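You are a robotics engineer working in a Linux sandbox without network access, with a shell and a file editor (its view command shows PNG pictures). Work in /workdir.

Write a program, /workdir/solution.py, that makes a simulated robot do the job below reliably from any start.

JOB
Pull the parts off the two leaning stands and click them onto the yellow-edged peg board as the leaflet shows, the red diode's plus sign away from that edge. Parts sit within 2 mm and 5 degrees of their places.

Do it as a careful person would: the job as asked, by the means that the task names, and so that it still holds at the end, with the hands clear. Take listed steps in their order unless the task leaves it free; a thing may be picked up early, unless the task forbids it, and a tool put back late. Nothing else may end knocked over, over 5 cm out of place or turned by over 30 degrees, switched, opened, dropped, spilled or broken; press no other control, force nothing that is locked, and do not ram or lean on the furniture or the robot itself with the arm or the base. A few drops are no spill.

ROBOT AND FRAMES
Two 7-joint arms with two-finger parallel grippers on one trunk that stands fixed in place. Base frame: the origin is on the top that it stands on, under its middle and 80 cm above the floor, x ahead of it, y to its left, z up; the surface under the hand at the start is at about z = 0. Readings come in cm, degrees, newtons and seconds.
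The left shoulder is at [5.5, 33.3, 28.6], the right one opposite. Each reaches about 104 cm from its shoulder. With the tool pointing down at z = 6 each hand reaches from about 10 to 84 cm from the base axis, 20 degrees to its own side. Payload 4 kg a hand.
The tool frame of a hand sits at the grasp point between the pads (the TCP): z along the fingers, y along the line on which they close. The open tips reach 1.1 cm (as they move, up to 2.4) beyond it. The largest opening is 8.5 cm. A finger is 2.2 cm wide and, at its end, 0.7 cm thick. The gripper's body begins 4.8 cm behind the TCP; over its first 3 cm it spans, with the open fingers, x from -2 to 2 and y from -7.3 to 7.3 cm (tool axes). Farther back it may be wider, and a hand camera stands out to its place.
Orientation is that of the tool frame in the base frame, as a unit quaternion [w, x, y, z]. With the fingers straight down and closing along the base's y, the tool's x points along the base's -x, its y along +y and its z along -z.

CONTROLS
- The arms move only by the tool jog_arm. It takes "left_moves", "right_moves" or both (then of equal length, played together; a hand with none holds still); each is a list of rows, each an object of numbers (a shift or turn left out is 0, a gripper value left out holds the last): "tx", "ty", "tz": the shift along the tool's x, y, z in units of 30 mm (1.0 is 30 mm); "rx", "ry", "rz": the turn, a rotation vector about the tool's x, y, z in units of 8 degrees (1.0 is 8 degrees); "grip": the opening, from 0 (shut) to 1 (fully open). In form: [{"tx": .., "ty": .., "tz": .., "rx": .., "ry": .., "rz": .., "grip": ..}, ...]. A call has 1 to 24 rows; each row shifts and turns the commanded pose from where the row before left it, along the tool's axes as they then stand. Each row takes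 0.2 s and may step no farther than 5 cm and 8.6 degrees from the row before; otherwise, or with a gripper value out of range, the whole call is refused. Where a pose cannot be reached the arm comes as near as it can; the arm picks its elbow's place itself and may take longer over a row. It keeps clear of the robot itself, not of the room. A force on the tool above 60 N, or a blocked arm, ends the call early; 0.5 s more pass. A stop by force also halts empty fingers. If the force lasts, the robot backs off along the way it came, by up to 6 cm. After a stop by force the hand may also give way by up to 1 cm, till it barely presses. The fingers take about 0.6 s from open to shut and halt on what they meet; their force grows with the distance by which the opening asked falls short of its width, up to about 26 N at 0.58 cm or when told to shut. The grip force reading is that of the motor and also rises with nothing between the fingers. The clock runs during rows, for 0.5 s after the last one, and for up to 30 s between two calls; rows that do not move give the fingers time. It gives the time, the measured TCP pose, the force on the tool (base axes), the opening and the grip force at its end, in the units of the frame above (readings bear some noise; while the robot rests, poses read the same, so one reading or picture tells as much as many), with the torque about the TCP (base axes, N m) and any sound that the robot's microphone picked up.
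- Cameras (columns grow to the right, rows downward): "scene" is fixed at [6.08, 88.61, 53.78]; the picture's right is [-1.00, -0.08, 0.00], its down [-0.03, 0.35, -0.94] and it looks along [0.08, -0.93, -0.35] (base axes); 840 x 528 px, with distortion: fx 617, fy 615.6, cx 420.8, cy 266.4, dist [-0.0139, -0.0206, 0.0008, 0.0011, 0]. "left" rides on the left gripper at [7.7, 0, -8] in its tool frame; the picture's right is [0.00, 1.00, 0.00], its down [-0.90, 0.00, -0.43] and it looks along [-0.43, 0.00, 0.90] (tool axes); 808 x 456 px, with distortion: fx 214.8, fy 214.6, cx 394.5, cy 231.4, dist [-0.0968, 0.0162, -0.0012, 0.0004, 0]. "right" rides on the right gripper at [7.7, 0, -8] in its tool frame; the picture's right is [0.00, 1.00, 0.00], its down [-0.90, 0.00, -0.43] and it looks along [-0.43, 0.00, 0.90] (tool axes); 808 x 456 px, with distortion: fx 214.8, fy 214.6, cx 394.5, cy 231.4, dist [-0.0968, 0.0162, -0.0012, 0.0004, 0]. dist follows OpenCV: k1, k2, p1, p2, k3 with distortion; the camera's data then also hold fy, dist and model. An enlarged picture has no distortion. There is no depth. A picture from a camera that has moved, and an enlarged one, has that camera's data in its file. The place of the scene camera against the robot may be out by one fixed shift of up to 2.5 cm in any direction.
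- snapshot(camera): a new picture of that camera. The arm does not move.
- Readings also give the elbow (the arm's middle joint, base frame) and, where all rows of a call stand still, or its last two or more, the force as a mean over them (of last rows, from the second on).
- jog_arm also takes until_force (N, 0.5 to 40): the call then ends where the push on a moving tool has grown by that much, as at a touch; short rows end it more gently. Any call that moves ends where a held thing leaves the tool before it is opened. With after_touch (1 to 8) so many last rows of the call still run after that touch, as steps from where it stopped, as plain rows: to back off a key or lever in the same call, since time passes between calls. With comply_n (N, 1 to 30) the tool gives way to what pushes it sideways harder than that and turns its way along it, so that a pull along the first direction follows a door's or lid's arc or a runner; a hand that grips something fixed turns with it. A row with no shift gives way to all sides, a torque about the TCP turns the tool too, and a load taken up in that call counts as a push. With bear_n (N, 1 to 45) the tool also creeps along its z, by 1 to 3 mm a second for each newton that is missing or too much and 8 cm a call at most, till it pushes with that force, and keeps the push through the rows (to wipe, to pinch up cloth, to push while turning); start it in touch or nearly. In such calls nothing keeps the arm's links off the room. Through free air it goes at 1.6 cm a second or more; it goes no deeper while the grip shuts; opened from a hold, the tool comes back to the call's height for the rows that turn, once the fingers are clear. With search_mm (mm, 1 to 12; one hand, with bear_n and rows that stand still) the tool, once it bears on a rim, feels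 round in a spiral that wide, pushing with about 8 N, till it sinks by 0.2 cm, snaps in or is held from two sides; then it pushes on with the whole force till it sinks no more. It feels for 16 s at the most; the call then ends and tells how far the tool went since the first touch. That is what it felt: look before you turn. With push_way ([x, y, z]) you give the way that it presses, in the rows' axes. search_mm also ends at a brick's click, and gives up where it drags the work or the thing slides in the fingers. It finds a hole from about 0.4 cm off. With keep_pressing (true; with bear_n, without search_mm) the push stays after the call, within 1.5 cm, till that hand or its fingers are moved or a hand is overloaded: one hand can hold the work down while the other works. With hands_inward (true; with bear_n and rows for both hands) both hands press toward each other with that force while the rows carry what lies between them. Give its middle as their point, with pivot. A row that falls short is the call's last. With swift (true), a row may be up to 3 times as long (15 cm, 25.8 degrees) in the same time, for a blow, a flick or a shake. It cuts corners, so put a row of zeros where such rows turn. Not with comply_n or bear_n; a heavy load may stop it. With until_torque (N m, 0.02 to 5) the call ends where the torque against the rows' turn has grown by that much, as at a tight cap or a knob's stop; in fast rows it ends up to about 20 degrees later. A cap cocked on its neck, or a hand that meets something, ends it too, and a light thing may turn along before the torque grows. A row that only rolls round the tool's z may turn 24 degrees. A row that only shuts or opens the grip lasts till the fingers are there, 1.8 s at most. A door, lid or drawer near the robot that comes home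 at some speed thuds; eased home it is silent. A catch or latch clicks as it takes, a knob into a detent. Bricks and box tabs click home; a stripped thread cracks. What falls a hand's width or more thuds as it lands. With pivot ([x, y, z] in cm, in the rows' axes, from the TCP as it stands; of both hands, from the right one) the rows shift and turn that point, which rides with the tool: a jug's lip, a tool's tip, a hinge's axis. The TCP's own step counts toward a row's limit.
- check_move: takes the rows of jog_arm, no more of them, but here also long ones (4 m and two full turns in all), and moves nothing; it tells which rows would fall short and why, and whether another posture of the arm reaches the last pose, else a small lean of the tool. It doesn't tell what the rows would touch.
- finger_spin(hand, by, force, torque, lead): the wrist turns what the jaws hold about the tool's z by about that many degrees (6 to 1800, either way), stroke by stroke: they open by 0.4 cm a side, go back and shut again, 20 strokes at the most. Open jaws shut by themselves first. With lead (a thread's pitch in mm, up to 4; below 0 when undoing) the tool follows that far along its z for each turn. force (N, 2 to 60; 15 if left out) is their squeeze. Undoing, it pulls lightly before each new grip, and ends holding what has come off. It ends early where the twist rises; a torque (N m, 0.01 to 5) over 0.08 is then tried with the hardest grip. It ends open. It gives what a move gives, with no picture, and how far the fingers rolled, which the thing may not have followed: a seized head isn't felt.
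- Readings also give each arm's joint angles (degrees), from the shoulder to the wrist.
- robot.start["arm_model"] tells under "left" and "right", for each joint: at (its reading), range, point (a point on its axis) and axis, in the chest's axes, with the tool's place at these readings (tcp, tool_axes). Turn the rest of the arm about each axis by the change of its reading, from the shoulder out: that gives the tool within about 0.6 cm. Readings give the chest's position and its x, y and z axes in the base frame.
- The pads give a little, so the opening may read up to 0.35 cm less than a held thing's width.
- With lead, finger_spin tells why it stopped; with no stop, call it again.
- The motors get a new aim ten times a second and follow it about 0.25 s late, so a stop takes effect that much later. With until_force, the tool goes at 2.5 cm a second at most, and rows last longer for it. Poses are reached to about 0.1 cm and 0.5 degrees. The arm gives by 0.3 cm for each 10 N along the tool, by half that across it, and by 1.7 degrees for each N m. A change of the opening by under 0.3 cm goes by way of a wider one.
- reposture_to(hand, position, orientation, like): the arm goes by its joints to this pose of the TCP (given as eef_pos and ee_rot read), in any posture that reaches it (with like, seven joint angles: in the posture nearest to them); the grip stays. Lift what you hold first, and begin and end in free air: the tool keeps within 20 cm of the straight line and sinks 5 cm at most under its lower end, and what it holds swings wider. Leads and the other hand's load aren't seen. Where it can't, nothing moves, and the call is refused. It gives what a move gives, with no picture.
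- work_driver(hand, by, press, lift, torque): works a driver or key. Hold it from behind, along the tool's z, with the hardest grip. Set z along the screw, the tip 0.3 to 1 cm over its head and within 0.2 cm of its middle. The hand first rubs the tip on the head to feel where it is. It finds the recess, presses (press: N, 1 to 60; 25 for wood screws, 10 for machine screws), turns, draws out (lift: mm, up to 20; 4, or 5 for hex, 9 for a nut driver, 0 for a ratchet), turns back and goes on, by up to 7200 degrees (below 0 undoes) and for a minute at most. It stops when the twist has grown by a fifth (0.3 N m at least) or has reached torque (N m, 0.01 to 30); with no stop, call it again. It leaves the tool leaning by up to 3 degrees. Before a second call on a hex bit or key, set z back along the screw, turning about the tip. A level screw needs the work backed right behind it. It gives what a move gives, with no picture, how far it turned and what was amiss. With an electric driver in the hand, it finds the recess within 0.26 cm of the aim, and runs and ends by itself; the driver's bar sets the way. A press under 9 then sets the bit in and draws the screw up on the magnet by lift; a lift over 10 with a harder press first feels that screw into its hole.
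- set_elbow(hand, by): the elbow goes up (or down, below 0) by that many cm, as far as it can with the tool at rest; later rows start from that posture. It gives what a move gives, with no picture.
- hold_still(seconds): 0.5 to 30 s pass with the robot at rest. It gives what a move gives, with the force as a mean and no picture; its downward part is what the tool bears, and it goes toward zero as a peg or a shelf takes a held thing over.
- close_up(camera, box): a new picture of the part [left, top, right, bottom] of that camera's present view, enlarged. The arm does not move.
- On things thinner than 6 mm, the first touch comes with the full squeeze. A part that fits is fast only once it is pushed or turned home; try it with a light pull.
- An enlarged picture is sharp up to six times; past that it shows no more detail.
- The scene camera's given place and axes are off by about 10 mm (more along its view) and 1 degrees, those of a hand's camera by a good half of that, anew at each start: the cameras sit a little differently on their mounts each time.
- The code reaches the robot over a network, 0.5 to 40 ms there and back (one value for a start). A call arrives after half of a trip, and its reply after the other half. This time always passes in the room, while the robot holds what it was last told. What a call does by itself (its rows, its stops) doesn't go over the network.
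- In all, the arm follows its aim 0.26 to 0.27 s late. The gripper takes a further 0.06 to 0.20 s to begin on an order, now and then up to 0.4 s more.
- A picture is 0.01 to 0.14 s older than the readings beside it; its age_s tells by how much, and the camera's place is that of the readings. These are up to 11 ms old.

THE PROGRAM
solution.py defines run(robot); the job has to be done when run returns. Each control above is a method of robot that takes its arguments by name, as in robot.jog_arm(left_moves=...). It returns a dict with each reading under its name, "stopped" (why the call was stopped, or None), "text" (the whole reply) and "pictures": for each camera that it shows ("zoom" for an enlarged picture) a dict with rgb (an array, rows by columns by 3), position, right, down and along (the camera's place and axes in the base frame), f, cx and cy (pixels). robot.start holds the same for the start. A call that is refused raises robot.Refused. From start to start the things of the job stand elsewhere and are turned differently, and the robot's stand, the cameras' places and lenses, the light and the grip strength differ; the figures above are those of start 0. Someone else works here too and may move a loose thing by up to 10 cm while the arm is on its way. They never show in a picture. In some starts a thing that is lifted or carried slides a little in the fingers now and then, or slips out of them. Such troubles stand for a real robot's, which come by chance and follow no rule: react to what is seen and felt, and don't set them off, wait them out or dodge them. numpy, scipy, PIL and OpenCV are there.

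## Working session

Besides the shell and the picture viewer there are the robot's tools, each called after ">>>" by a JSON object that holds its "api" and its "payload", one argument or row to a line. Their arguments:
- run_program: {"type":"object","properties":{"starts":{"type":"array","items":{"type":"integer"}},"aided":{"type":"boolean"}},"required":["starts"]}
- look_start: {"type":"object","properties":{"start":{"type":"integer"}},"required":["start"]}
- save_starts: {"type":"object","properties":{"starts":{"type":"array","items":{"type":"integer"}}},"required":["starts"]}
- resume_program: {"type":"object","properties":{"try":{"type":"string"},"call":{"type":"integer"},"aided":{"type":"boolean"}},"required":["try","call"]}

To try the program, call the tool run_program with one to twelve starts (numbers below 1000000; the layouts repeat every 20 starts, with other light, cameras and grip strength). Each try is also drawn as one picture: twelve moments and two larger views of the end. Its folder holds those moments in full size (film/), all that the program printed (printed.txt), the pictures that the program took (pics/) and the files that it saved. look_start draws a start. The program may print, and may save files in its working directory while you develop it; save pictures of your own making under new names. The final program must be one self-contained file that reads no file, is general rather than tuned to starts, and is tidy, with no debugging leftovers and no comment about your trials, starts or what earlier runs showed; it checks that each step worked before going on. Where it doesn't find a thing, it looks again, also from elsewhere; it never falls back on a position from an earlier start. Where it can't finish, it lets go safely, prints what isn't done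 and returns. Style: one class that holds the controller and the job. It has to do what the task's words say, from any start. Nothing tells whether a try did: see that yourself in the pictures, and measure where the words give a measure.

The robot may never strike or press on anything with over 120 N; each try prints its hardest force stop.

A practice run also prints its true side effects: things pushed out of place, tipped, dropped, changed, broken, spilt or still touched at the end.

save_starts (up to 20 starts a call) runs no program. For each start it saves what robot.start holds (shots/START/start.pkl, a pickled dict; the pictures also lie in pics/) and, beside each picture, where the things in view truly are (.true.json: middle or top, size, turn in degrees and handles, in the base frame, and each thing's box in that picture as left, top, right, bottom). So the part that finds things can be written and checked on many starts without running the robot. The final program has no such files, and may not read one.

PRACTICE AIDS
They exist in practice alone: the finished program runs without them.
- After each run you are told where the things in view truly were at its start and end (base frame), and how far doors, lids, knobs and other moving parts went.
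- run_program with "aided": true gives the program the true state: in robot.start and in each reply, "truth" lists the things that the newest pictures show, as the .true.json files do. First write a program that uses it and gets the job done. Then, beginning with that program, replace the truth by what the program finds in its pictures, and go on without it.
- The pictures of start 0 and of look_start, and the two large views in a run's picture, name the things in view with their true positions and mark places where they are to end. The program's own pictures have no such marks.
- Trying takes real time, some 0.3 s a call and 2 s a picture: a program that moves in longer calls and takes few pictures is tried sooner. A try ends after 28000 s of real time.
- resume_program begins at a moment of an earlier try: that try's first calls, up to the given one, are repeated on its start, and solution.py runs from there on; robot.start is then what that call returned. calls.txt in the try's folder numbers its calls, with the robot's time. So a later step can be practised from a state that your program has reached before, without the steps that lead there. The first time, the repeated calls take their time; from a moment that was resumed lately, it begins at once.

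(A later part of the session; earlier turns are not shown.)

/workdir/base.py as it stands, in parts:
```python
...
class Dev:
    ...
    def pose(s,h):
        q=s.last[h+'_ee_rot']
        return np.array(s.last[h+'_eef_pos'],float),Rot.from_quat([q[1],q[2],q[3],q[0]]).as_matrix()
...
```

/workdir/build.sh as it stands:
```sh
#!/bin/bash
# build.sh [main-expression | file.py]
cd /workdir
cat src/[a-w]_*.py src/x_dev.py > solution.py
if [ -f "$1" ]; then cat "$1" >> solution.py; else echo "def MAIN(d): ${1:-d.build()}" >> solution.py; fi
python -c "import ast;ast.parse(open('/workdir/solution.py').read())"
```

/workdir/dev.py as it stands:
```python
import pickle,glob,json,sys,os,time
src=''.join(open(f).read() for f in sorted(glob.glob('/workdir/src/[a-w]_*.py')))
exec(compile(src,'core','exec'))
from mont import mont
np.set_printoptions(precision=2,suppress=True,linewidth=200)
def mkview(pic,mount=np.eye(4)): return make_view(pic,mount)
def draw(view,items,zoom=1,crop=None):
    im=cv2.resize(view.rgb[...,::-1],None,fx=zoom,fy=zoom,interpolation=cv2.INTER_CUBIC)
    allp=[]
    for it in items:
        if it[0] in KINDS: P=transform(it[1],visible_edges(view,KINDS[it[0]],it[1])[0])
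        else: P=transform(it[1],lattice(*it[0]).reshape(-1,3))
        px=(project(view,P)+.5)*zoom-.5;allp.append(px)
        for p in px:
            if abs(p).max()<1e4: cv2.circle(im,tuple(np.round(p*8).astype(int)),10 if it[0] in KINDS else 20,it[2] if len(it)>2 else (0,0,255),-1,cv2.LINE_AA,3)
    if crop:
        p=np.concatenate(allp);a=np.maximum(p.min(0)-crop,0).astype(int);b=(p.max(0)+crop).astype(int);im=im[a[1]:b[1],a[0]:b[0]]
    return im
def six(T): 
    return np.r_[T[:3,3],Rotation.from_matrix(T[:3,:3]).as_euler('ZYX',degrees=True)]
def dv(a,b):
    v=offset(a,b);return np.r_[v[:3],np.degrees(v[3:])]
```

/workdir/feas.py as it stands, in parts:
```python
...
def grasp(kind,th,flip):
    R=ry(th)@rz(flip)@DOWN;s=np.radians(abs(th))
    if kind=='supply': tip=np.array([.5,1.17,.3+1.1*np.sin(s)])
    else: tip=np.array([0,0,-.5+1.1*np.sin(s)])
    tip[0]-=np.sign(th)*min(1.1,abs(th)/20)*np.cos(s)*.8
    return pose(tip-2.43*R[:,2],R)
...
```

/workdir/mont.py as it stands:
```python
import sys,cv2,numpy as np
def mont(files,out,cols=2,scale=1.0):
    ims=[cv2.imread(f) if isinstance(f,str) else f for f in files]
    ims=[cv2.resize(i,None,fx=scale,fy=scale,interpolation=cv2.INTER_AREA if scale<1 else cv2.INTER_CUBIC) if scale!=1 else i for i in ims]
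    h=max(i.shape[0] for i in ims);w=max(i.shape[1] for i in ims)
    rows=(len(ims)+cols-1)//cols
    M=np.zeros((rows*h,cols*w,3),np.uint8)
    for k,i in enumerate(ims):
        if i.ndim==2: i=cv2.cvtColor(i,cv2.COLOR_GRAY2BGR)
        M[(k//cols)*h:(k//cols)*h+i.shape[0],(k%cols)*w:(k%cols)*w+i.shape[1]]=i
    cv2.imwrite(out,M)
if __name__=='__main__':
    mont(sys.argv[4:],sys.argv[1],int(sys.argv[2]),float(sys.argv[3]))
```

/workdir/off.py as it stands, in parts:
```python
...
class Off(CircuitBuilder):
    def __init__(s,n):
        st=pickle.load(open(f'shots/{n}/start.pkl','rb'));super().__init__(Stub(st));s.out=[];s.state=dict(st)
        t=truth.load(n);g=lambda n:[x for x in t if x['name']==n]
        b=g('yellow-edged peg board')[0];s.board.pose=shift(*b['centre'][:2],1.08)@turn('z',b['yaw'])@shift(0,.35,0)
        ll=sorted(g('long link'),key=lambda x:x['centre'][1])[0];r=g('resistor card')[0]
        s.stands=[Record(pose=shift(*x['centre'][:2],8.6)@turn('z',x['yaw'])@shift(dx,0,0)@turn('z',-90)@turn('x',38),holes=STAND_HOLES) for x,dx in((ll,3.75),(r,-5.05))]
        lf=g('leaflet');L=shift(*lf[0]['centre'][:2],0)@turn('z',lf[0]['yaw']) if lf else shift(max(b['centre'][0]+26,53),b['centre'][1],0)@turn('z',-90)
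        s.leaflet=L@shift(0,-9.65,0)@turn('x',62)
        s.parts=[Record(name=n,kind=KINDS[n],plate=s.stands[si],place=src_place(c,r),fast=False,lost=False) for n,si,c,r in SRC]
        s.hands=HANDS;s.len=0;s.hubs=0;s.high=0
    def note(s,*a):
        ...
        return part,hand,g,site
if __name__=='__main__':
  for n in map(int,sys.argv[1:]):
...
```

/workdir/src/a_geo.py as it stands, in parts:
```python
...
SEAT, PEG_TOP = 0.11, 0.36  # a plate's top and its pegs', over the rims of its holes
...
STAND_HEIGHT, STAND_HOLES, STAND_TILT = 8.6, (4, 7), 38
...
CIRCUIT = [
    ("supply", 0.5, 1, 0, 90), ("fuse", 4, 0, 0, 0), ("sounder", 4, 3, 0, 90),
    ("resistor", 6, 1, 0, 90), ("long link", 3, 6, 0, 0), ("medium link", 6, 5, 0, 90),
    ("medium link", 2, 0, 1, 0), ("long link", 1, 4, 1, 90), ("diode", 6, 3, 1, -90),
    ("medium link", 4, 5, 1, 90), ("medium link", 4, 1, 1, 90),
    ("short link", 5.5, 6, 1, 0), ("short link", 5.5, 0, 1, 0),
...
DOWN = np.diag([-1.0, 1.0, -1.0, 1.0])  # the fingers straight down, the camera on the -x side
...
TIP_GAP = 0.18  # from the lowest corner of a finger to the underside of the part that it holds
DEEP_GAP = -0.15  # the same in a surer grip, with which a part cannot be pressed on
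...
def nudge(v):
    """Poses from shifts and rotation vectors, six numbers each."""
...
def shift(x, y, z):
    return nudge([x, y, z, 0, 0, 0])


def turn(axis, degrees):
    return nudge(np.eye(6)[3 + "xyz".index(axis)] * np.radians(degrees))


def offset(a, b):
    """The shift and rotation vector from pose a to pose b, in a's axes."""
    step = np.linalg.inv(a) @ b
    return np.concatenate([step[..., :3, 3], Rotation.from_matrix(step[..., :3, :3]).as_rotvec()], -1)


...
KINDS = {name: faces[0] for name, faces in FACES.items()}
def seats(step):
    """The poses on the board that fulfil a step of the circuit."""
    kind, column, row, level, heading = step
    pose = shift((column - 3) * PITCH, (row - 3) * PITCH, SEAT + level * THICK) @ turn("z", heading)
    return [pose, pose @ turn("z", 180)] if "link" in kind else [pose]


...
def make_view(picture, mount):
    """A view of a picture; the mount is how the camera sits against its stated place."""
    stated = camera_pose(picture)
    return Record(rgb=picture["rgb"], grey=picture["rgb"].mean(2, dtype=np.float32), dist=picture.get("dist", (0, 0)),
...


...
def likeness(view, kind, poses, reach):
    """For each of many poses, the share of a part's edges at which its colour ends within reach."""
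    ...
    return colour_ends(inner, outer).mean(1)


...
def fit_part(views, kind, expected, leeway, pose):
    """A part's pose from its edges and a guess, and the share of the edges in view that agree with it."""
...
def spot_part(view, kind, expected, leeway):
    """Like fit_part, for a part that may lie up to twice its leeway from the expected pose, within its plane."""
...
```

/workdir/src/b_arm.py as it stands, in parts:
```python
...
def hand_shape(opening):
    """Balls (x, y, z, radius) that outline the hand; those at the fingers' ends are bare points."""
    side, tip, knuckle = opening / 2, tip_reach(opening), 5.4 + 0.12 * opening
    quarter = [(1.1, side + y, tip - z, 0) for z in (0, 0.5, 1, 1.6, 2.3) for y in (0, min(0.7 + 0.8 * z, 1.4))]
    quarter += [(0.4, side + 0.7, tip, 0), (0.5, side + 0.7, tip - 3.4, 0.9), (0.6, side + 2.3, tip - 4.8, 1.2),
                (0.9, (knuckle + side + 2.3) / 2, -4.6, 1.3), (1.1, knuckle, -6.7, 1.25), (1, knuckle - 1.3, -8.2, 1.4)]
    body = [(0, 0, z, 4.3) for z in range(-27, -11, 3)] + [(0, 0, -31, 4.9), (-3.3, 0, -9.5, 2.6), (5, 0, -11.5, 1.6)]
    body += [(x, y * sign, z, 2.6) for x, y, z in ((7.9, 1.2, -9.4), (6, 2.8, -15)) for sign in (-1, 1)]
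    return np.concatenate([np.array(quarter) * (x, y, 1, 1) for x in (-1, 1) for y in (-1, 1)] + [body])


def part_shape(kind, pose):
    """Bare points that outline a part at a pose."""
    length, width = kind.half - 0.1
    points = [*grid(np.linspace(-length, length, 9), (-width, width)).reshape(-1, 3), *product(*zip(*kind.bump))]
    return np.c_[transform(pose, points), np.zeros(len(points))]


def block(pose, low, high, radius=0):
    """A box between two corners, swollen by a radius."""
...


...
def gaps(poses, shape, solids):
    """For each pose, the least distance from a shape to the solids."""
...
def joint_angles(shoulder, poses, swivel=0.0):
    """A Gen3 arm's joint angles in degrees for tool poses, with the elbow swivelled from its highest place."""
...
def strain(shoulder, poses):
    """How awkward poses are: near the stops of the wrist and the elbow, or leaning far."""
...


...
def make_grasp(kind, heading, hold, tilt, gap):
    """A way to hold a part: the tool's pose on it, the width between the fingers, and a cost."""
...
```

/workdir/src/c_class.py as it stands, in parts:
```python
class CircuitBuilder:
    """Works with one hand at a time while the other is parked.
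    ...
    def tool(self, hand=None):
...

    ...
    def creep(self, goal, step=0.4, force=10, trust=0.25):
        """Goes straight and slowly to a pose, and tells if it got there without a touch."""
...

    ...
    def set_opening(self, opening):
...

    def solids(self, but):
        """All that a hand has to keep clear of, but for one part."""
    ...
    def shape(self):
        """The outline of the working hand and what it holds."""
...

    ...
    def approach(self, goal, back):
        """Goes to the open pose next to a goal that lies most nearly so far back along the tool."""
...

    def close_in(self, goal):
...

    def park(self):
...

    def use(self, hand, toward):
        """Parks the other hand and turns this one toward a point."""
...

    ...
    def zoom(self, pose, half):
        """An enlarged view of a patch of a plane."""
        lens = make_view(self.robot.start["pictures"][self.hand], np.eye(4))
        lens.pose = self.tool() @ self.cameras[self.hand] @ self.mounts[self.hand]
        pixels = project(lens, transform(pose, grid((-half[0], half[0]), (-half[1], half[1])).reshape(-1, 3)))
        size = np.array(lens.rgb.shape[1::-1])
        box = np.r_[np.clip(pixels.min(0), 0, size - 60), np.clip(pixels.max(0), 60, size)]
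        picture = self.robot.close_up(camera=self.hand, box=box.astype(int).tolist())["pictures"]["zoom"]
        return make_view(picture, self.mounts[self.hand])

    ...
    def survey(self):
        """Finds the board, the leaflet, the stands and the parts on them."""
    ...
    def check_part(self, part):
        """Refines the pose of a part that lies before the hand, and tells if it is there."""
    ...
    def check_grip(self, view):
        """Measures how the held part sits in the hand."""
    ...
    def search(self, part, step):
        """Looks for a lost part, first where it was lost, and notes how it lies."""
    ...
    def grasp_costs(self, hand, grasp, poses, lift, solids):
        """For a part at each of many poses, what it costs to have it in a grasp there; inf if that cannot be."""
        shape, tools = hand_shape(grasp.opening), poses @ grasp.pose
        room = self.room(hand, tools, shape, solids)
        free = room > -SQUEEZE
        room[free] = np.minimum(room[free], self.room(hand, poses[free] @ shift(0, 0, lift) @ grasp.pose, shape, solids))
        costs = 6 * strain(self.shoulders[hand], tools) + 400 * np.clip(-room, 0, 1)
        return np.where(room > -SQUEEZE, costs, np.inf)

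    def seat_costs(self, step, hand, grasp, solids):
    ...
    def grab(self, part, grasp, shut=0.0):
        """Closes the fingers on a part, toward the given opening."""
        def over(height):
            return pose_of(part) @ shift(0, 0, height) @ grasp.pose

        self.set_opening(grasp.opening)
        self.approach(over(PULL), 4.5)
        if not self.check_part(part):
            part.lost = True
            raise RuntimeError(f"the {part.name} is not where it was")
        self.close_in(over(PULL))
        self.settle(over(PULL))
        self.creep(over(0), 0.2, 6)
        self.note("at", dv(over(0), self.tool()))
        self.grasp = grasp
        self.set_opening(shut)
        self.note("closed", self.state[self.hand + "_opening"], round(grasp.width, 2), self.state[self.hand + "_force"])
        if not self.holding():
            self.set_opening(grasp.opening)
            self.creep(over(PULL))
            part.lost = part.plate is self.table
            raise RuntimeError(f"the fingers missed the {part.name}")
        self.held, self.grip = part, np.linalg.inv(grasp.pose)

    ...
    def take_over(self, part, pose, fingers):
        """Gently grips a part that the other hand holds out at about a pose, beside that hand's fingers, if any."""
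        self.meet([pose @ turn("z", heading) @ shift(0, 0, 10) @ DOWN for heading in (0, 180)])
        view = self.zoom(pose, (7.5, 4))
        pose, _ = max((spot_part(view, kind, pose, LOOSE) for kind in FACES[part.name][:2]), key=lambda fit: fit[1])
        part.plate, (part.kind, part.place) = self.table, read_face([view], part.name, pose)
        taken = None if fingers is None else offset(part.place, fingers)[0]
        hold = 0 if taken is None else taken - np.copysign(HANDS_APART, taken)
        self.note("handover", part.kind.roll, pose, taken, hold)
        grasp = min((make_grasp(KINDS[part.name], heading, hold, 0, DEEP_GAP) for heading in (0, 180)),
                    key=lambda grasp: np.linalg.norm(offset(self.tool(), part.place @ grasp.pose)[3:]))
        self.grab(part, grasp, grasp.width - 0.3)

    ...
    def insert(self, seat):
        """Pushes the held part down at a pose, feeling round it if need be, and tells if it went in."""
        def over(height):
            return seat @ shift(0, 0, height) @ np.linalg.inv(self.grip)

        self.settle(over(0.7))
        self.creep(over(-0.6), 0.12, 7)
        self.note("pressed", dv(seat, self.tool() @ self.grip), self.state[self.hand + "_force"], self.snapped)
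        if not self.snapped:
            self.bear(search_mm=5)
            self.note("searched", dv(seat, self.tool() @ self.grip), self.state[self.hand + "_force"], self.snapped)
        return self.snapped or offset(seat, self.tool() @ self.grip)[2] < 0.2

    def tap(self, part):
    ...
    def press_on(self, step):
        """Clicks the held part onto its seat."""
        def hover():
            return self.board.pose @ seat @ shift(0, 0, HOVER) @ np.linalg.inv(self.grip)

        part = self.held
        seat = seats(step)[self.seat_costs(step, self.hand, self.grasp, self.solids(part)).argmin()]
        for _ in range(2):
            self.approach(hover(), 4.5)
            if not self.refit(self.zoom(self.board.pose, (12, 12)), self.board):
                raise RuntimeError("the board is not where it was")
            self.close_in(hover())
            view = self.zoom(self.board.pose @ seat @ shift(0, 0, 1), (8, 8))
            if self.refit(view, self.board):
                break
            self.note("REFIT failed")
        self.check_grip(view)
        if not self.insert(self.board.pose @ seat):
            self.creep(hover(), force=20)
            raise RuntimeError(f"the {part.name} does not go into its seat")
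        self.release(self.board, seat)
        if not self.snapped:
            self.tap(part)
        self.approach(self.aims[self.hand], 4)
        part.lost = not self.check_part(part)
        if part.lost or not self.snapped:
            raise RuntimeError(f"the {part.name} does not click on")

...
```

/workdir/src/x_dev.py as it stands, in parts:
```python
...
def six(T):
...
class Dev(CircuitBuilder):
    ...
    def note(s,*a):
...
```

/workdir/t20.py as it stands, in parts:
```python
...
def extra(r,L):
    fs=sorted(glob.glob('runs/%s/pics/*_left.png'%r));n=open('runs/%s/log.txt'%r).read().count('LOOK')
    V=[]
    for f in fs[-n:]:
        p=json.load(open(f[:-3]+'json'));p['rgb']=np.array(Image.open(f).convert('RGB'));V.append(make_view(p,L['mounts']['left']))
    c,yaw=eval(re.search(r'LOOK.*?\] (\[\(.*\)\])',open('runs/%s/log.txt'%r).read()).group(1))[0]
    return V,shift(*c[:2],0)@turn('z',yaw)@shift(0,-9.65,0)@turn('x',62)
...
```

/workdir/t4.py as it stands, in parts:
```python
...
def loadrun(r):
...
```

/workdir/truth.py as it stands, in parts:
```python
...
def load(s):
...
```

View /workdir/v/a.png

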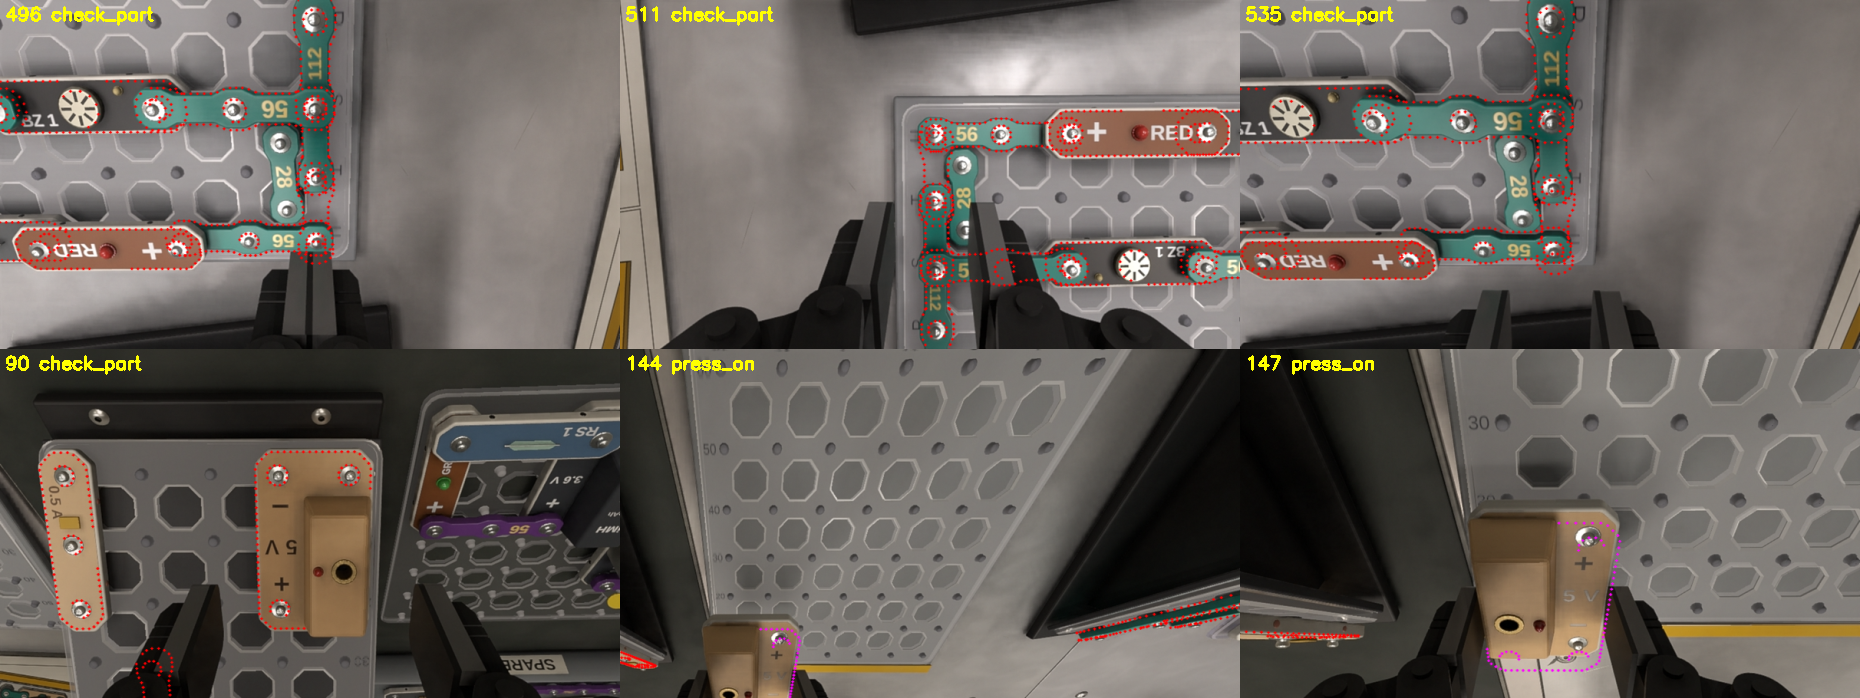

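```bash
cd /workdir; grep -v CHECK runs/033_start103/log.txt | awk -F'[][ ]' '$2>=84 && $2<=175' | grep -vE "follow|reposture|jog_arm" | sed -E 's/ +/ /g; s/\[ /[/g' | cut -c1-150 | head -30; cat runs/02[6-9]*/log.txt runs/03*/log.txt | awk '/\] plan /{p=$0; sub(/.*plan \(./,"",p); sub(/., .*\) [0-9]+ (left|right)/,"",p); sub(/\) .*/,")",p)} /\] grip/{g=$0; sub(/.*grip \[ */,"",g); gsub(/\]/,"",g); split(g,a," "); if (a[3]<-0.22||a[3]>0.22||a[1]>0.45||a[1]<-0.45) print p, g}' | sed -E 's/ +/ /g' | cut -c1-100 | sort | head -70
```

```text
[90 157 l] check supply [-0. 0.04 0.01 -0.03 -0.28 0.13] 0.99
[96 163 l] at [-0.02 -0.05 0.01 0.01 -0.24 -0.02]
[97 165 l] closed 4.72 4.74 [-0.5, -0.8, -0.7]
[98 167 l] DROP board belief [-6.27 -2.35 6.03]
[98 167 l] TROUBLE RuntimeError('the left hand finds no way to [19.7 37. 5.6]')
[102 169 l] plan ('supply', 0.5, 1, 0, 90) 53 left (0, 0, 12) [27.76 58.35 4.45 -1.24 -38.47 -0.17] 
[102 169 l] DROP board belief [3.3 0.96 -3.33]
[107 177 l] TROUBLE RuntimeError('the board is not where it was')
[111 180 l] plan ('supply', 0.5, 1, 0, 90) 173 left (0, 0, 12) [27.76 58.35 4.45 -1.24 -38.47 -0.17] [35.98 36.06 1.5 -50.38 0.02 0.2 ]
[116 186 l] grip [-0.09 0.01 -0.07 0.78 -1.04 0. ] 1.0
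[119 190 l] down [-0.04 -0.06 0.16 0.08 -0.1 0.04]
[121 193 l] plan ('supply', 0.5, 1, 0, 90) 19 left (180, 0, -12) [35.98 36.06 1.5 -50.38 0.02 0.2 ] 
[129 206 l] check supply [-0.02 -0.18 -0.11 0.07 1.6 -0.23] 0.9
[136 213 l] at [0.04 -0.1 0.01 -0.07 -0.2 -0.02]
[137 215 l] closed 4.71 4.74 [-0.2, 0.4, -0.2]
[147 225 l] grip [0.72 0.13 -0.1 1.97 0.19 0.26] 0.64
[150 229 l] pressed [0.03 -0.03 0.62 0.38 -0.17 0.17] [0.4, -0.5, 1.0] False
[151 245 l] searched [0.75 0.68 0.6 0.17 -0.27 1.46] [0.7, 0.3, 6.2] False
[152 247 l] TROUBLE RuntimeError('the supply does not go into its seat')
[161 253 l] plan ('supply', 0.5, 1, 0, 90) 43 left (180, 0, -12) [35.83 35.96 1.39 -50.61 1.61 0.27] 
[169 260 l] grip [0.43 0.11 -0.13 -0.76 -0.21 1.06] 0.81
[173 264 l] pressed [0.06 0.1 0.52 -0.16 0.23 -0.32] [-0.6, -0.2, 0.4] False
[174 269 l] searched [0.44 0.15 0.2 0.41 0.15 -0.38] [-0.2, 0.6, 1.1] True
[176 353 r] plan flip 5 right (180, 2, 0) -0.81 -0.03 -0.14 -0.06 4.02 0.63 0.52
[195 315 r] plan flip 15 right (90, 0, 0) 0.09 -0.31 -0.34 4.25 0.94 0.82 0.82
[345 539 l] plan flip 21 left (90, 0, 0) 0.03 0.09 -0.35 1.44 1.56 0.68 0.73
[358 902 l] plan flip 4 right (180, -2, 0) 0.32 0.05 -0.26 -0.27 -0.93 0.1 0.78
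diode (0, np.float64(-2.4766755672550618), 0) -0.48 0.03 -0.01 -0.23 1.23 0.01 0.83
fuse (0, 0, 0) 0.47 -0.07 -0.08 -0.03 1.11 -0.28 0.79
fuse (0, 0, 0) 0.8 -0.05 0.06 -0.37 -1.31 -0.31 0.46
fuse (0, 0, 0) 0.88 0.12 0.04 0.76 -0.44 3.94 0.48
fuse (0, 0, 12) 1.01 0.08 0.09 0.36 -2.25 -4.7 0.33
fuse (0, 2, 24) -0.7 0.06 0.02 -0.19 -4.21 5.67 0.47
medium link (180, np.float64(-2.8), -42) 0.33 -0.11 0.24 0.17 -0.58 2.6 0.49
medium link (90, 0, 0) -0.21 -0.39 -0.33 -0.74 -0.74 1.51 0.8
short link (0, 0, 24) -0. 0.04 0.23 -0.11 -4.94 -1.65 0.45
short link (0, 0, 24) -0.27 -0.07 -0.3 -1.65 -1.07 -0.15 0.71
short link (0, 0, 24) 0.19 0.04 -0.34 -0.66 -1.01 -0.21 0.83
short link (0, 0, 24) 1.25 -0.03 0.02 0.51 -0.7 -1.09 0.27
supply (0, -2, 36) -0.13 0.07 -0.43 0.55 2.41 0.07 0.76
supply (0, 0, 24) -0.06 0.05 -0.33 0.85 -2.36 0.49 0.99
supply (180, 0, -12) -0.14 0.02 -0.29 -1.74 -3.47 0.1 0.51
supply (180, 0, -12) 0.72 0.13 -0.1 1.97 0.19 0.26 0.64
```

```bash
cd /workdir; python mont.py v/a.png 2 0.8 runs/033_start110/pics/508_zoom.png runs/033_start110/pics/525_zoom.png runs/033_start103/pics/$(ls runs/033_start103/pics | grep zoom.png | awk -F_ '$1>455' | head -1) runs/033_start103/pics/$(ls runs/033_start103/pics | grep zoom.png | awk -F_ '$1>455' | sed -n 5p)
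```

```text
(no output)
```

View /workdir/v/a.png

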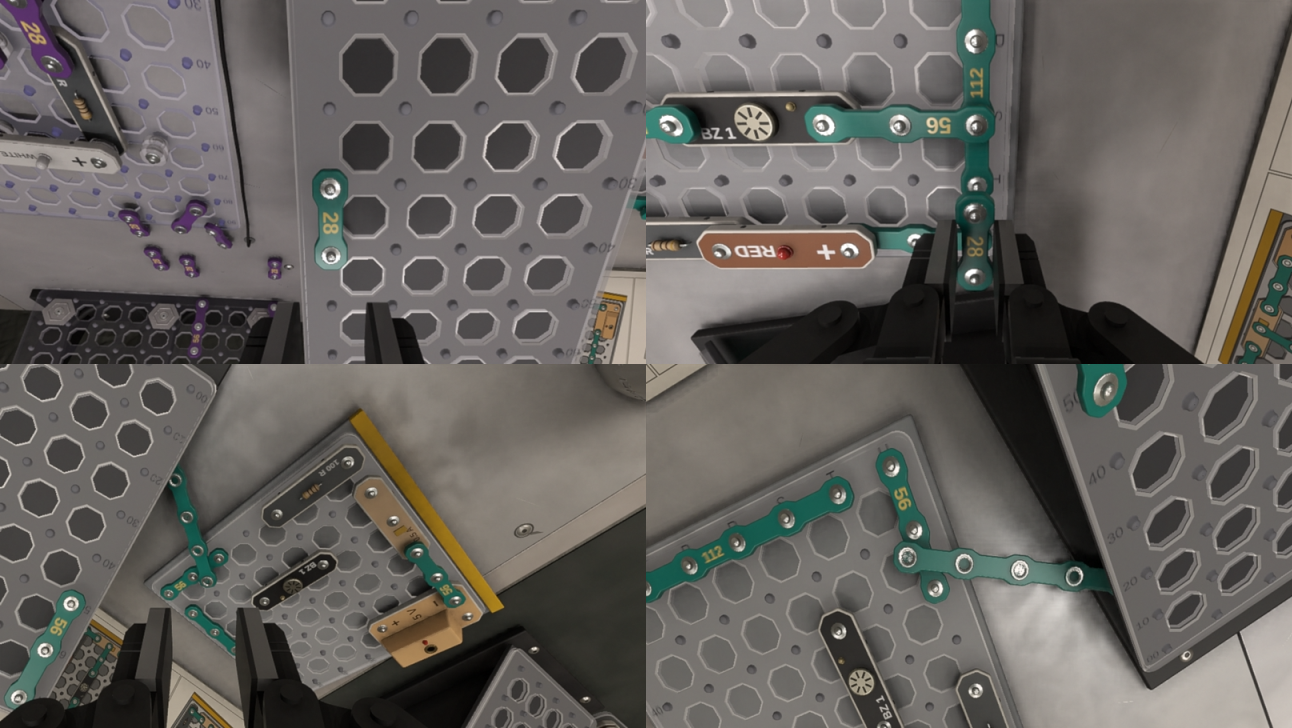

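```bash
cd /workdir; grep -v CHECK runs/033_start110/log.txt | awk -F'[][ ]' '$2>=470 && $2<=490' | sed -E 's/ +/ /g; s/\[ /[/g' | cut -c1-330; cat > t25.py <<'E'
from off import *
L=loadrun('033_start110')
o=Off(10);o.board.pose=L['board'];o.leaflet=L['leaflet']
for s in o.stands: s.pose=min(L['stands'],key=lambda p:np.linalg.norm(p-s.pose))
o.parts=[];step=CIRCUIT[11];g=make_grasp(KINDS['short link'],180,0,0,TIP_GAP)
S=o.solids(None)
for seat in seats(step):
    T=o.board.pose@seat@g.pose;sh=hand_shape(g.width)
    d=np.array([[gaps(T[None],b[None],[s])[0] for s in S] for b in sh]);d[:,0]=9;d[:,6]=9
    i,j=np.unravel_index(d.argmin(),d.shape);print(six(T),d.min(),sh[i],j,joint_angles(o.shoulders['left'],T[None]).round())
    for k in np.argsort(d.min(1))[:4]: print('  ',sh[k],d[k].min().round(2),d[k].argmin())
print([six(s.pose) for s in o.stands])
E
python t25.py
```

```text
[475 684 l] follow travel [38.81 -0.13 10.97 88.63 -0.1 -179.85] [58 35 20 99 -16 49 -120] [0.07 0.09 -0.03]
[478 687 l] follow close_in [38.75 -0.01 6.51 88.79 0.16 179.97] [57 39 18 102 -18 41 -118] [-0.07 -0.02 0.06]
[479 687 l] grip [0.02 -0.06 0.04 0.03 3.06 -0.14] 0.84
[484 692 l] jog_arm ['stopped in row 5 touch']
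[484 692 l] pressed [0.03 -0.03 0.51 -0.17 0.46 0.36] [-0.3, 4.6, 1.6] False
[485 706 l] jog_arm ['the left tool went since the first touch: [0.01, 0.99, -0.38]', 'stopped in row 2 (left hand): it sank and bears again, or is held from two sides; the commanded pose is now the measured one']
[485 706 l] searched [1.29 0.02 0.02 2.6 -5.92 0.18] [-0.1, 1.1, 1.7] False
[489 710 l] follow close_in [38.75 -0.05 6.04 88.52 0.01 179.9 ] [58 40 19 102 -18 41 -118] [0.08 -0.04 -0.01]
[ 39.11  -0.01   4.47 -90.36   0.29 179.79] -3.7600232124328614 [ 7.9 -1.2 -9.4  2.6] 8 [[ 45.  41.  -0. 101.   0.  38.  45.]]
   [ 7.9 -1.2 -9.4  2.6] -3.76 8
   [ 7.9  1.2 -9.4  2.6] -2.29 8
   [  5.    0.  -11.5   1.6] -0.26 8
   [  6.   -2.8 -15.    2.6] 1.34 8
[  39.11   -0.01    4.47   89.64   -0.29 -179.79] 0.016878509521484286 [-3.3  0.  -9.5  2.6] 8 [[  45.   41.   -0.  101.    0.   38. -135.]]
   [-3.3  0.  -9.5  2.6] 0.02 8
   [  0.    0.  -12.    4.3] 1.64 8
   [  0.    0.  -15.    4.3] 2.67 8
   [-1.1   5.57 -6.7   1.25] 2.82 8
[array([ 32.8 , -13.98,   8.65, -81.67,   0.18,  38.1 ]), array([ 33.81,  26.45,   8.69, -90.81,  -0.13,  37.72])]
```

```bash
cd /workdir; cat > e9.py <<'E'
def MAIN(d):
    d.survey()
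    st=d.stands[1];d.use('left',d.board.pose[:,3]);d.set_opening(1.4)
    G=shift(*st.pose[:2,3],0)@turn('z',np.degrees(np.arctan2(st.pose[1,0],st.pose[0,0])))
    blk=[block(st.pose,(-7,-11.5,-8),(7,11.3,SEAT))]
    for head,ys,zs in((180,(2,5,7,9),(4.5,)),(180,(7,),(2.5+1.5,6.5,8.5)),(0,(3,7),(4.5,7)),(90,(4,8),(4.5,7.5))):
      for y in ys:
        for z in zs:
            P=lambda x:G@shift(x,y,z)@turn('z',head)@DOWN
            xs=np.arange(-24,-7,.1);g=gaps(np.array([P(x) for x in xs]),d.shape(),blk)
            if g.min()>-1.2: continue
            a=xs[np.argmax(g<1.6)];b=xs[np.argmax(g<-1.2)]
            try:
                d.approach(P(a),1);d.close_in(P(a))
            except RuntimeError as e: d.note('PROBE skip',head,y,z,e);continue
            free=d.creep(P(b),.12,3);T=d.tool();sh=d.shape()
            gs=[gaps(T[None],q[None],blk)[0] for q in sh]
            d.note('PROBE',head,y,z,'free' if free else 'touch',round(min(gs),2),sh[np.argmin(gs)].round(1),d.state['left_force'],d.state['left_wrist_torque'])
            d.creep(P(a),force=30)
    d.park()
E
./build.sh e9.py
```

```text
(no output)
```

>>> {"api": "run_program", "payload": {
  "starts": [110]
}}

```text
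start 110: the program ran to its end; ended at 364 s after 195 calls; force stops 0; side effects: none; picture: runs/034_start110/film.png
truly, at the start (base frame, cm): yellow-edged peg board middle [30.2, 6.8, 0.8], turned -91.0 degrees; supply block middle [27.5, 30.8, 5.4], turned -91.0 degrees; fuse card middle [27.8, 21.0, 4.8], turned -1.0 degrees; sounder card middle [39.1, 31.9, 13.5], turned -1.0 degrees; resistor card middle [38.9, 26.3, 13.5], turned -1.0 degrees; long link middle [28.3, -9.2, 6.5], turned 9.0 degrees; medium link middle [37.1, -7.8, 13.4], turned 9.0 degrees; diode card middle [38.8, 20.7, 13.5], turned -1.0 degrees; long link middle [29.2, -14.7, 6.5], turned 9.0 degrees; medium link middle [37.9, -13.3, 13.4], turned 9.0 degrees; medium link middle [27.9, -20.6, 4.8], turned 9.0 degrees; medium link middle [38.8, -18.8, 13.4], turned 9.0 degrees; short link middle [33.4, 23.7, 9.1], turned -1.0 degrees; short link middle [33.4, -19.7, 9.1], turned 9.0 degrees; link stand middle [32.8, -14.1, 7.8], turned -81.0 degrees; module stand middle [33.8, 26.4, 7.8], turned -91.0 degrees
truly, at the end (base frame, cm): yellow-edged peg board middle [22.1, 6.2, 0.8], turned -85.0 degrees; supply block middle [27.5, 30.8, 5.4], turned -91.0 degrees; fuse card middle [27.8, 21.0, 4.8], turned -1.0 degrees; sounder card middle [39.1, 31.9, 13.5], turned -1.0 degrees; resistor card middle [38.9, 26.3, 13.5], turned -1.0 degrees; long link middle [28.3, -9.2, 6.5], turned 9.0 degrees; medium link middle [37.0, -7.9, 13.4], turned 9.0 degrees; diode card middle [38.8, 20.7, 13.5], turned -1.0 degrees; long link middle [29.2, -14.7, 6.5], turned 9.0 degrees; medium link middle [37.9, -13.3, 13.4], turned 9.0 degrees; medium link middle [27.9,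 -20.6, 4.8], turned 9.0 degrees; medium link middle [38.8, -18.8, 13.4], turned 9.0 degrees; short link middle [33.4, 23.7, 9.1], turned -1.0 degrees; short link middle [33.4, -19.7, 9.1], turned 9.0 degrees; fan switch middle [25.1, 59.3, 2.4], slid to 0.0 (shut 0.0, open 0.6); battery block middle [27.9, 63.2, 1.6], turned -90.0 degrees
truly, parts that move: fan switch slides from 0 (shut) to 6 (open) mm: 0 at the start, 0 to 0 on the way, 0 at the end
```

```bash
cd /workdir; grep -E "PROBE|Error" runs/034*/log.txt | cut -c1-150
```

```text
[92 159 l] PROBE 180 2 4.5 touch -0.55 [ 1.  -4.3 -8.2  1.4] [0.6, -0.3, -0.6] [-0.01, -0.02, 0.04]
[99 174 l] PROBE 180 5 4.5 free -1.35 [ 7.9 -1.2 -9.4  2.6] [-0.1, -0.8, -1.3] [0.02, -0.01, 0.05]
[105 184 l] PROBE 180 7 4.5 touch -0.89 [ 7.9 -1.2 -9.4  2.6] [-0.7, 0.6, 0.3] [-0.05, -0.04, 0.0]
[111 194 l] PROBE 180 9 4.5 touch -0.93 [ 7.9  1.2 -9.4  2.6] [0.1, 1.5, -0.3] [-0.21, -0.01, 0.01]
[117 206 l] PROBE 180 7 4.0 touch -0.91 [ 7.9 -1.2 -9.4  2.6] [-0.3, 0.7, -0.4] [-0.17, -0.07, -0.03]
[124 217 l] PROBE 180 7 6.5 free -1.5 [ 7.9 -1.2 -9.4  2.6] [1.1, -0.2, -0.3] [0.0, 0.02, -0.01]
[133 240 l] PROBE 180 7 8.5 touch -0.29 [ 0.9 -4.3 -4.6  1.3] [0.2, 0.6, 0.3] [-0.06, 0.02, 0.0]
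[143 264 l] PROBE 0 3 4.5 touch -0.08 [-3.3  0.  -9.5  2.6] [0.1, 0.2, -0.3] [-0.1, -0.05, 0.02]
[149 275 l] PROBE 0 3 7 touch -0.66 [-1.1  5.6 -6.7  1.2] [-0.4, 1.5, -0.2] [-0.01, -0.04, 0.02]
[155 285 l] PROBE 0 7 4.5 touch -0.69 [-3.3  0.  -9.5  2.6] [0.1, 0.0, 1.1] [-0.08, -0.01, -0.03]
[161 294 l] PROBE 0 7 7 touch -0.02 [-3.3  0.  -9.5  2.6] [0.0, 1.7, -0.1] [-0.11, -0.03, -0.02]
[171 318 l] PROBE 90 4 4.5 touch -0.55 [-1.1 -5.6 -6.7  1.2] [0.1, 2.0, 0.0] [-0.1, 0.01, -0.03]
[177 329 l] PROBE 90 4 7.5 touch -0.07 [-0.9 -4.3 -4.6  1.3] [0.1, 0.9, 0.5] [-0.01, -0.01, -0.02]
[183 340 l] PROBE 90 8 4.5 free -1.33 [-1.1 -5.6 -6.7  1.2] [0.2, -0.2, 0.8] [-0.01, -0.01, 0.03]
[189 350 l] PROBE 90 8 7.5 touch -0.51 [-1.1 -5.6 -6.7  1.2] [-0.1, 0.1, 0.2] [-0.05, -0.06, 0.0]
```

```bash
cd /workdir; ls runs/034_start110/film; python mont.py v/a.png 4 0.42 $(ls runs/034_start110/film/* | head -12)
```

```text
00_0s.png
01_26s.png
02_46s.png
03_70s.png
04_97s.png
05_117s.png
06_157s.png
07_186s.png
08_219s.png
09_259s.png
10_308s.png
11_364s.png
```

View /workdir/v/a.png

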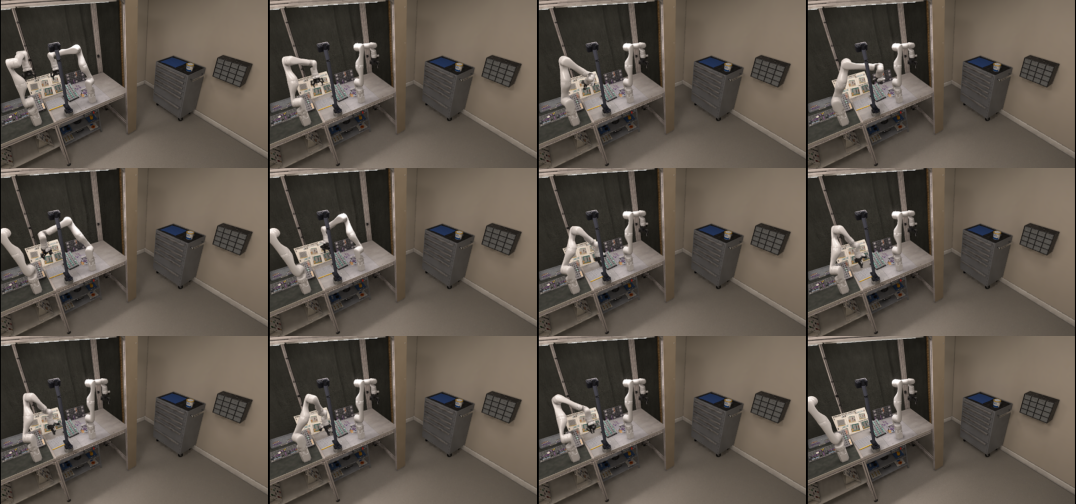

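```bash
cd /workdir; python - <<'E'
import cv2,glob
from mont import mont
ims=[cv2.resize(cv2.imread(f)[175:290,20:200],None,fx=1.6,fy=1.6,interpolation=cv2.INTER_CUBIC) for f in sorted(glob.glob('runs/034_start110/film/*'))[4:]]
mont(ims,'v/a.png',4)
E
grep -vE "CHECK|PROBE" runs/034_start110/log.txt | awk -F'[][ ]' '$2>=76 && $2<=100' | sed -E 's/ +/ /g' | cut -c1-120
```

```text
[76 118 r] mount [-0.2 0.05 -1.55 0.18 -0.35 -0.15] [ 30.6 6.82 1.03 -90.36 -0.03 0.04]
[79 122 r] follow rise [ 36.19 -5.26 32. 42.59 0. 180. ] [48 14 8 88 -2 78 2] [0.02 0.01 0.02]
[80 128 r] reposture [-59 14 0 88 0 78 0] [-60 14 -1 88 0 78 0]
[81 133 l] reposture [47 14 0 88 0 78 0] [44 14 -4 88 1 78 -1]
[86 140 l] follow travel [ 31.99 4.59 5.5 -81.07 0. 180. ] [ 42 34 -7 117 8 30 25] [-0.02 0.04 0.03]
[88 140 l] follow close_in [ 31.99 4.59 4.5 -81.07 0. 180. ] [ 43 35 -7 118 9 28 25] [0. 0.04 0.11]
[92 159 l] jog_arm ['stopped in row 11 touch']
[96 167 l] follow travel [ 34.88 5.55 5.5 -81.07 0. 180. ] [ 38 35 -8 115 9 31 30] [-0.02 -0.03 0.09]
[98 168 l] follow close_in [ 34.88 5.55 4.5 -81.07 0. 180. ] [ 38 36 -8 115 9 30 30] [-0.09 0. 0.08]
```

View /workdir/v/a.png

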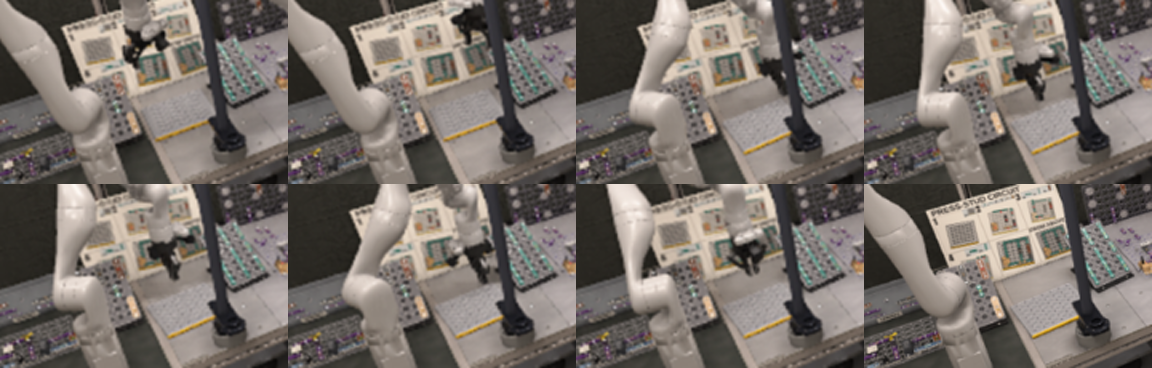

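```bash
cd /workdir; python - <<'E'
p='src/b_arm.py';s=open(p).read()
s=s.replace("(0.9, (knuckle + side + 2.3) / 2, -4.6, 1.3)","(0.9, (knuckle + side + 2.3) / 2, -4.6, 1.45)")
s=s.replace("(-3.3, 0, -9.5, 2.6)","(-3.3, 0, -9.5, 2.9)")
s=s.replace('''def part_shape(kind, pose):''','''def bulk(opening):
    """The balls of the hand that lie behind its fingers."""
    shape = hand_shape(opening)
    return shape[shape[:, 2] < -4]


def part_shape(kind, pose):''')
open(p,'w').write(s)
p='src/c_class.py';s=open(p).read()
s=s.replace('''        costs = 6 * strain(self.shoulders[hand], tools) + 400 * np.clip(-room, 0, 1)
''','''        costs = 6 * strain(self.shoulders[hand], tools) + 400 * np.clip(-room, 0, 1)
        costs[free] += 25 * np.clip(0.8 - gaps(tools[free], bulk(grasp.opening), solids), 0, 1)
''')
s=s.replace('''        return self.snapped or offset(seat, self.tool() @ self.grip)[2] < 0.2
''','''        miss = offset(seat, self.tool() @ self.grip)
        return self.snapped or (miss[2] < 0.2 and np.linalg.norm(miss[:2]) < 0.4)
''')
s=s.replace('''        self.check_grip(view)
        if not self.insert(''','''        self.check_grip(view)
        seated = self.board.pose @ seat @ np.linalg.inv(self.grip)
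        if gaps(seated[None], bulk(self.grasp.width), self.solids(part))[0] < 0:
            self.note("NO LEAN")
            self.grip[:3, :3] = self.grasp.pose[:3, :3].T  # no room to lean the hand; the press rights the part
        if not self.insert(''')
s=s.replace('''        part.lost = not self.check_part(part)
        if part.lost or not self.snapped:
''','''        part.lost = not (self.snapped and self.check_part(part))
        if part.lost:
''')
s=s.replace("part.lost = part.plate is self.table","part.lost = part.plate.holes != STAND_HOLES")
open(p,'w').write(s)
p='off.py';s=open(p).read()
s=s.replace("        lf=g('leaflet');","""        lf=g('leaflet')
        for f in glob.glob('runs/032_start%d/log.txt'%(80+n)):
            import re;c,yaw=eval(re.search(r'LOOK.*?\\] (\\[\\(.*\\)\\])',open(f).read()).group(1))[0];lf=[dict(centre=c,yaw=yaw)]
        """)
open(p,'w').write(s)
E
cat > gd.py <<'E'
from t4 import *
import re
from PIL import Image
CAM=None
def views(r,tag='grip'):
    st=pickle.load(open('shots/0/start.pkl','rb'))
    class S: start=st
    cam=CircuitBuilder(S).cameras
    calls=[int(l.split()[0]) for l in open('runs/%s/calls.txt'%r) if l.strip().endswith('close_up')]
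    pics=sorted(glob.glob('runs/%s/pics/*_zoom.png'%r),key=lambda f:int(os.path.basename(f).split('_')[0]))
    assert len(calls)==len(pics),(len(calls),len(pics))
    pic=dict(zip(calls,pics));mounts={};H={'l':'left','r':'right'}
    def get(n,h):
        p=json.load(open(pic[n][:-3]+'json'));p['rgb']=np.array(Image.open(pic[n]).convert('RGB'));v=make_view(p,mounts[h]);v.tool=v.stated@np.linalg.inv(cam[H[h]]);v.n=n;return v
    lines=[]
    for l in open('runs/%s/log.txt'%r):
        m=re.match(r'\[(\d+) \d+ (.)\] (.*)',l)
        if not m: continue
        n,h,t=int(m[1]),m[2],m[3]
        if t.startswith('mount'):
            v=np.array(t[t.index('[')+1:t.index(']')].split(),float);v[3:]=np.radians(v[3:]);mounts[h]=nudge(v)
        lines.append((n,h,t))
    return get,lines,calls
def grips(r):
    get,lines,_=views(r);g=None;out=[]
    for i,(n,h,t) in enumerate(lines):
        if t.startswith('plan flip'): g=None
        elif t.startswith('handover'): g=None
        elif t.startswith('plan'):
            m=re.match(r"plan \('([a-z ]+)'.*?\) \d+ \w+ (\(.*?\)) \[",t.replace('np.float64',''));key=eval(m[2])
            g=(m[1],make_grasp(KINDS[m[1]],*key,TIP_GAP if round(key[1],3)==round(key[1],1) else DEEP_GAP))
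        elif t.startswith('DROP f') or t.startswith('DROP s') or 'slipped' in t: g=None
        elif t.startswith('check') and g and i and lines[i-1][2].startswith('follow') and not t.startswith('check '+g[0]): g=None
        elif t.startswith('grip') and g:
            after=[x[2] for x in lines[i+1:i+9] if x[2].startswith(('pressed','searched'))]
            if after: out.append(Record(r=r,view=get(n,h),name=g[0],grasp=g[1],old=t,after=after))
    return out
if __name__=='__main__':
    D=[]
    for r in sorted(glob.glob('runs/03[13]*')):
        try: D+=grips(r[5:])
        except Exception as e: print(r,repr(e))
    for d in D: d.view.grey=None
    pickle.dump(D,open('grips.pkl','wb'));print(len(D))
E
python gd.py; (python off.py 0 1 2 3 4 5 6 7 8 9 10 11 12 13 14 15 16 17 18 19 > f0.txt 2>&1 &)
```

```text
runs/031_start78 KeyError(213)
165
```

```bash
cd /workdir; cat > t26.py <<'E'
from t4 import *
D=pickle.load(open('grips.pkl','rb'))
def dv(a,b):
    v=offset(a,b);return np.r_[v[:3],np.degrees(v[3:])].round(2)
def old(d):
    leeway = (0.1, 0.5, 0.12, 4, 1.5, 3) if d.grasp.lengthwise else (0.5, 0.1, 0.12, 1.5, 3, 2)
    return spot_part(d.view, KINDS[d.name], d.e, leeway)
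def new(d):
    kind=KINDS[d.name]
    leeway = np.array((0.1, 0.5, 0.25, 5, 1.5, 2) if d.grasp.lengthwise else (0.5, 0.1, 0.25, 1.5, 4, 1.5))
    st=(.2,.2,.15,3,3,3)
    steps=[np.arange(-int(2.6*m/s),int(2.6*m/s)+1)*s if i in((1,2,3) if d.grasp.lengthwise else (0,2,4)) else [0] for i,(m,s) in enumerate(zip(leeway,st))]
    mv=np.array(list(product(*steps)),float);pen=np.linalg.norm(mv/leeway,axis=1);mv[:,3:]=np.radians(mv[:,3:])
    P=d.e@nudge(mv);sc=likeness(d.view,kind,P,.2)+likeness(d.view,kind,P,.1)-.03*pen
    return max((fit_part([d.view],kind,d.e,leeway,p) for p in [d.e,*P[sc.argsort()[-4:]]]),key=lambda f:f[1])
if __name__=='__main__':
  O=[];N=[]
  for i,d in enumerate(D):
    d.e=d.view.tool@np.linalg.inv(d.grasp.pose)
    (p,s),(q,t)=old(d),new(d);O.append(s);N.append(t)
    if s<.7 or np.linalg.norm(offset(p,q)[:3])>.15:
        print(i,d.name[:3],'%d,%.0f,%d'%d.grasp.key,*dv(d.e,p),'%.2f |'%s,*dv(d.e,q),'%.2f |'%t,d.after[-1].split(']')[0].replace('  ',' ')[:30],d.after[-1][-5:])
    d.view.tones={}
  print(np.percentile(O,[2,10,30,50]),np.percentile(N,[2,10,30,50]))
E
python t26.py
```

```text
60 med 90,0,0 -0.23 -0.29 -0.23 -1.84 -1.11 1.38 0.71 | -0.26 -0.11 -0.49 -0.8 -1.05 1.4 0.83 | searched [-0.05 -0.35 0.31 0.2  True
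74 sho 0,0,46 0.04 0.03 0.07 0.04 1.68 -0.39 0.68 | 0.04 0.04 0.09 0.07 1.78 -0.3 0.67 | pressed [0.07 0.07 0.12 0.11 0  True
139 fus 270,0,24 -0.05 -0.16 -0.1 -11.43 0.66 0.08 0.52 | -0.05 0.07 -0.16 3.1 0.27 0.1 1.00 | searched [-0.06 0.24 0.05 -0.9  True
[0.72 0.83 0.9  0.94] [0.78 0.86 0.91 0.94]
```

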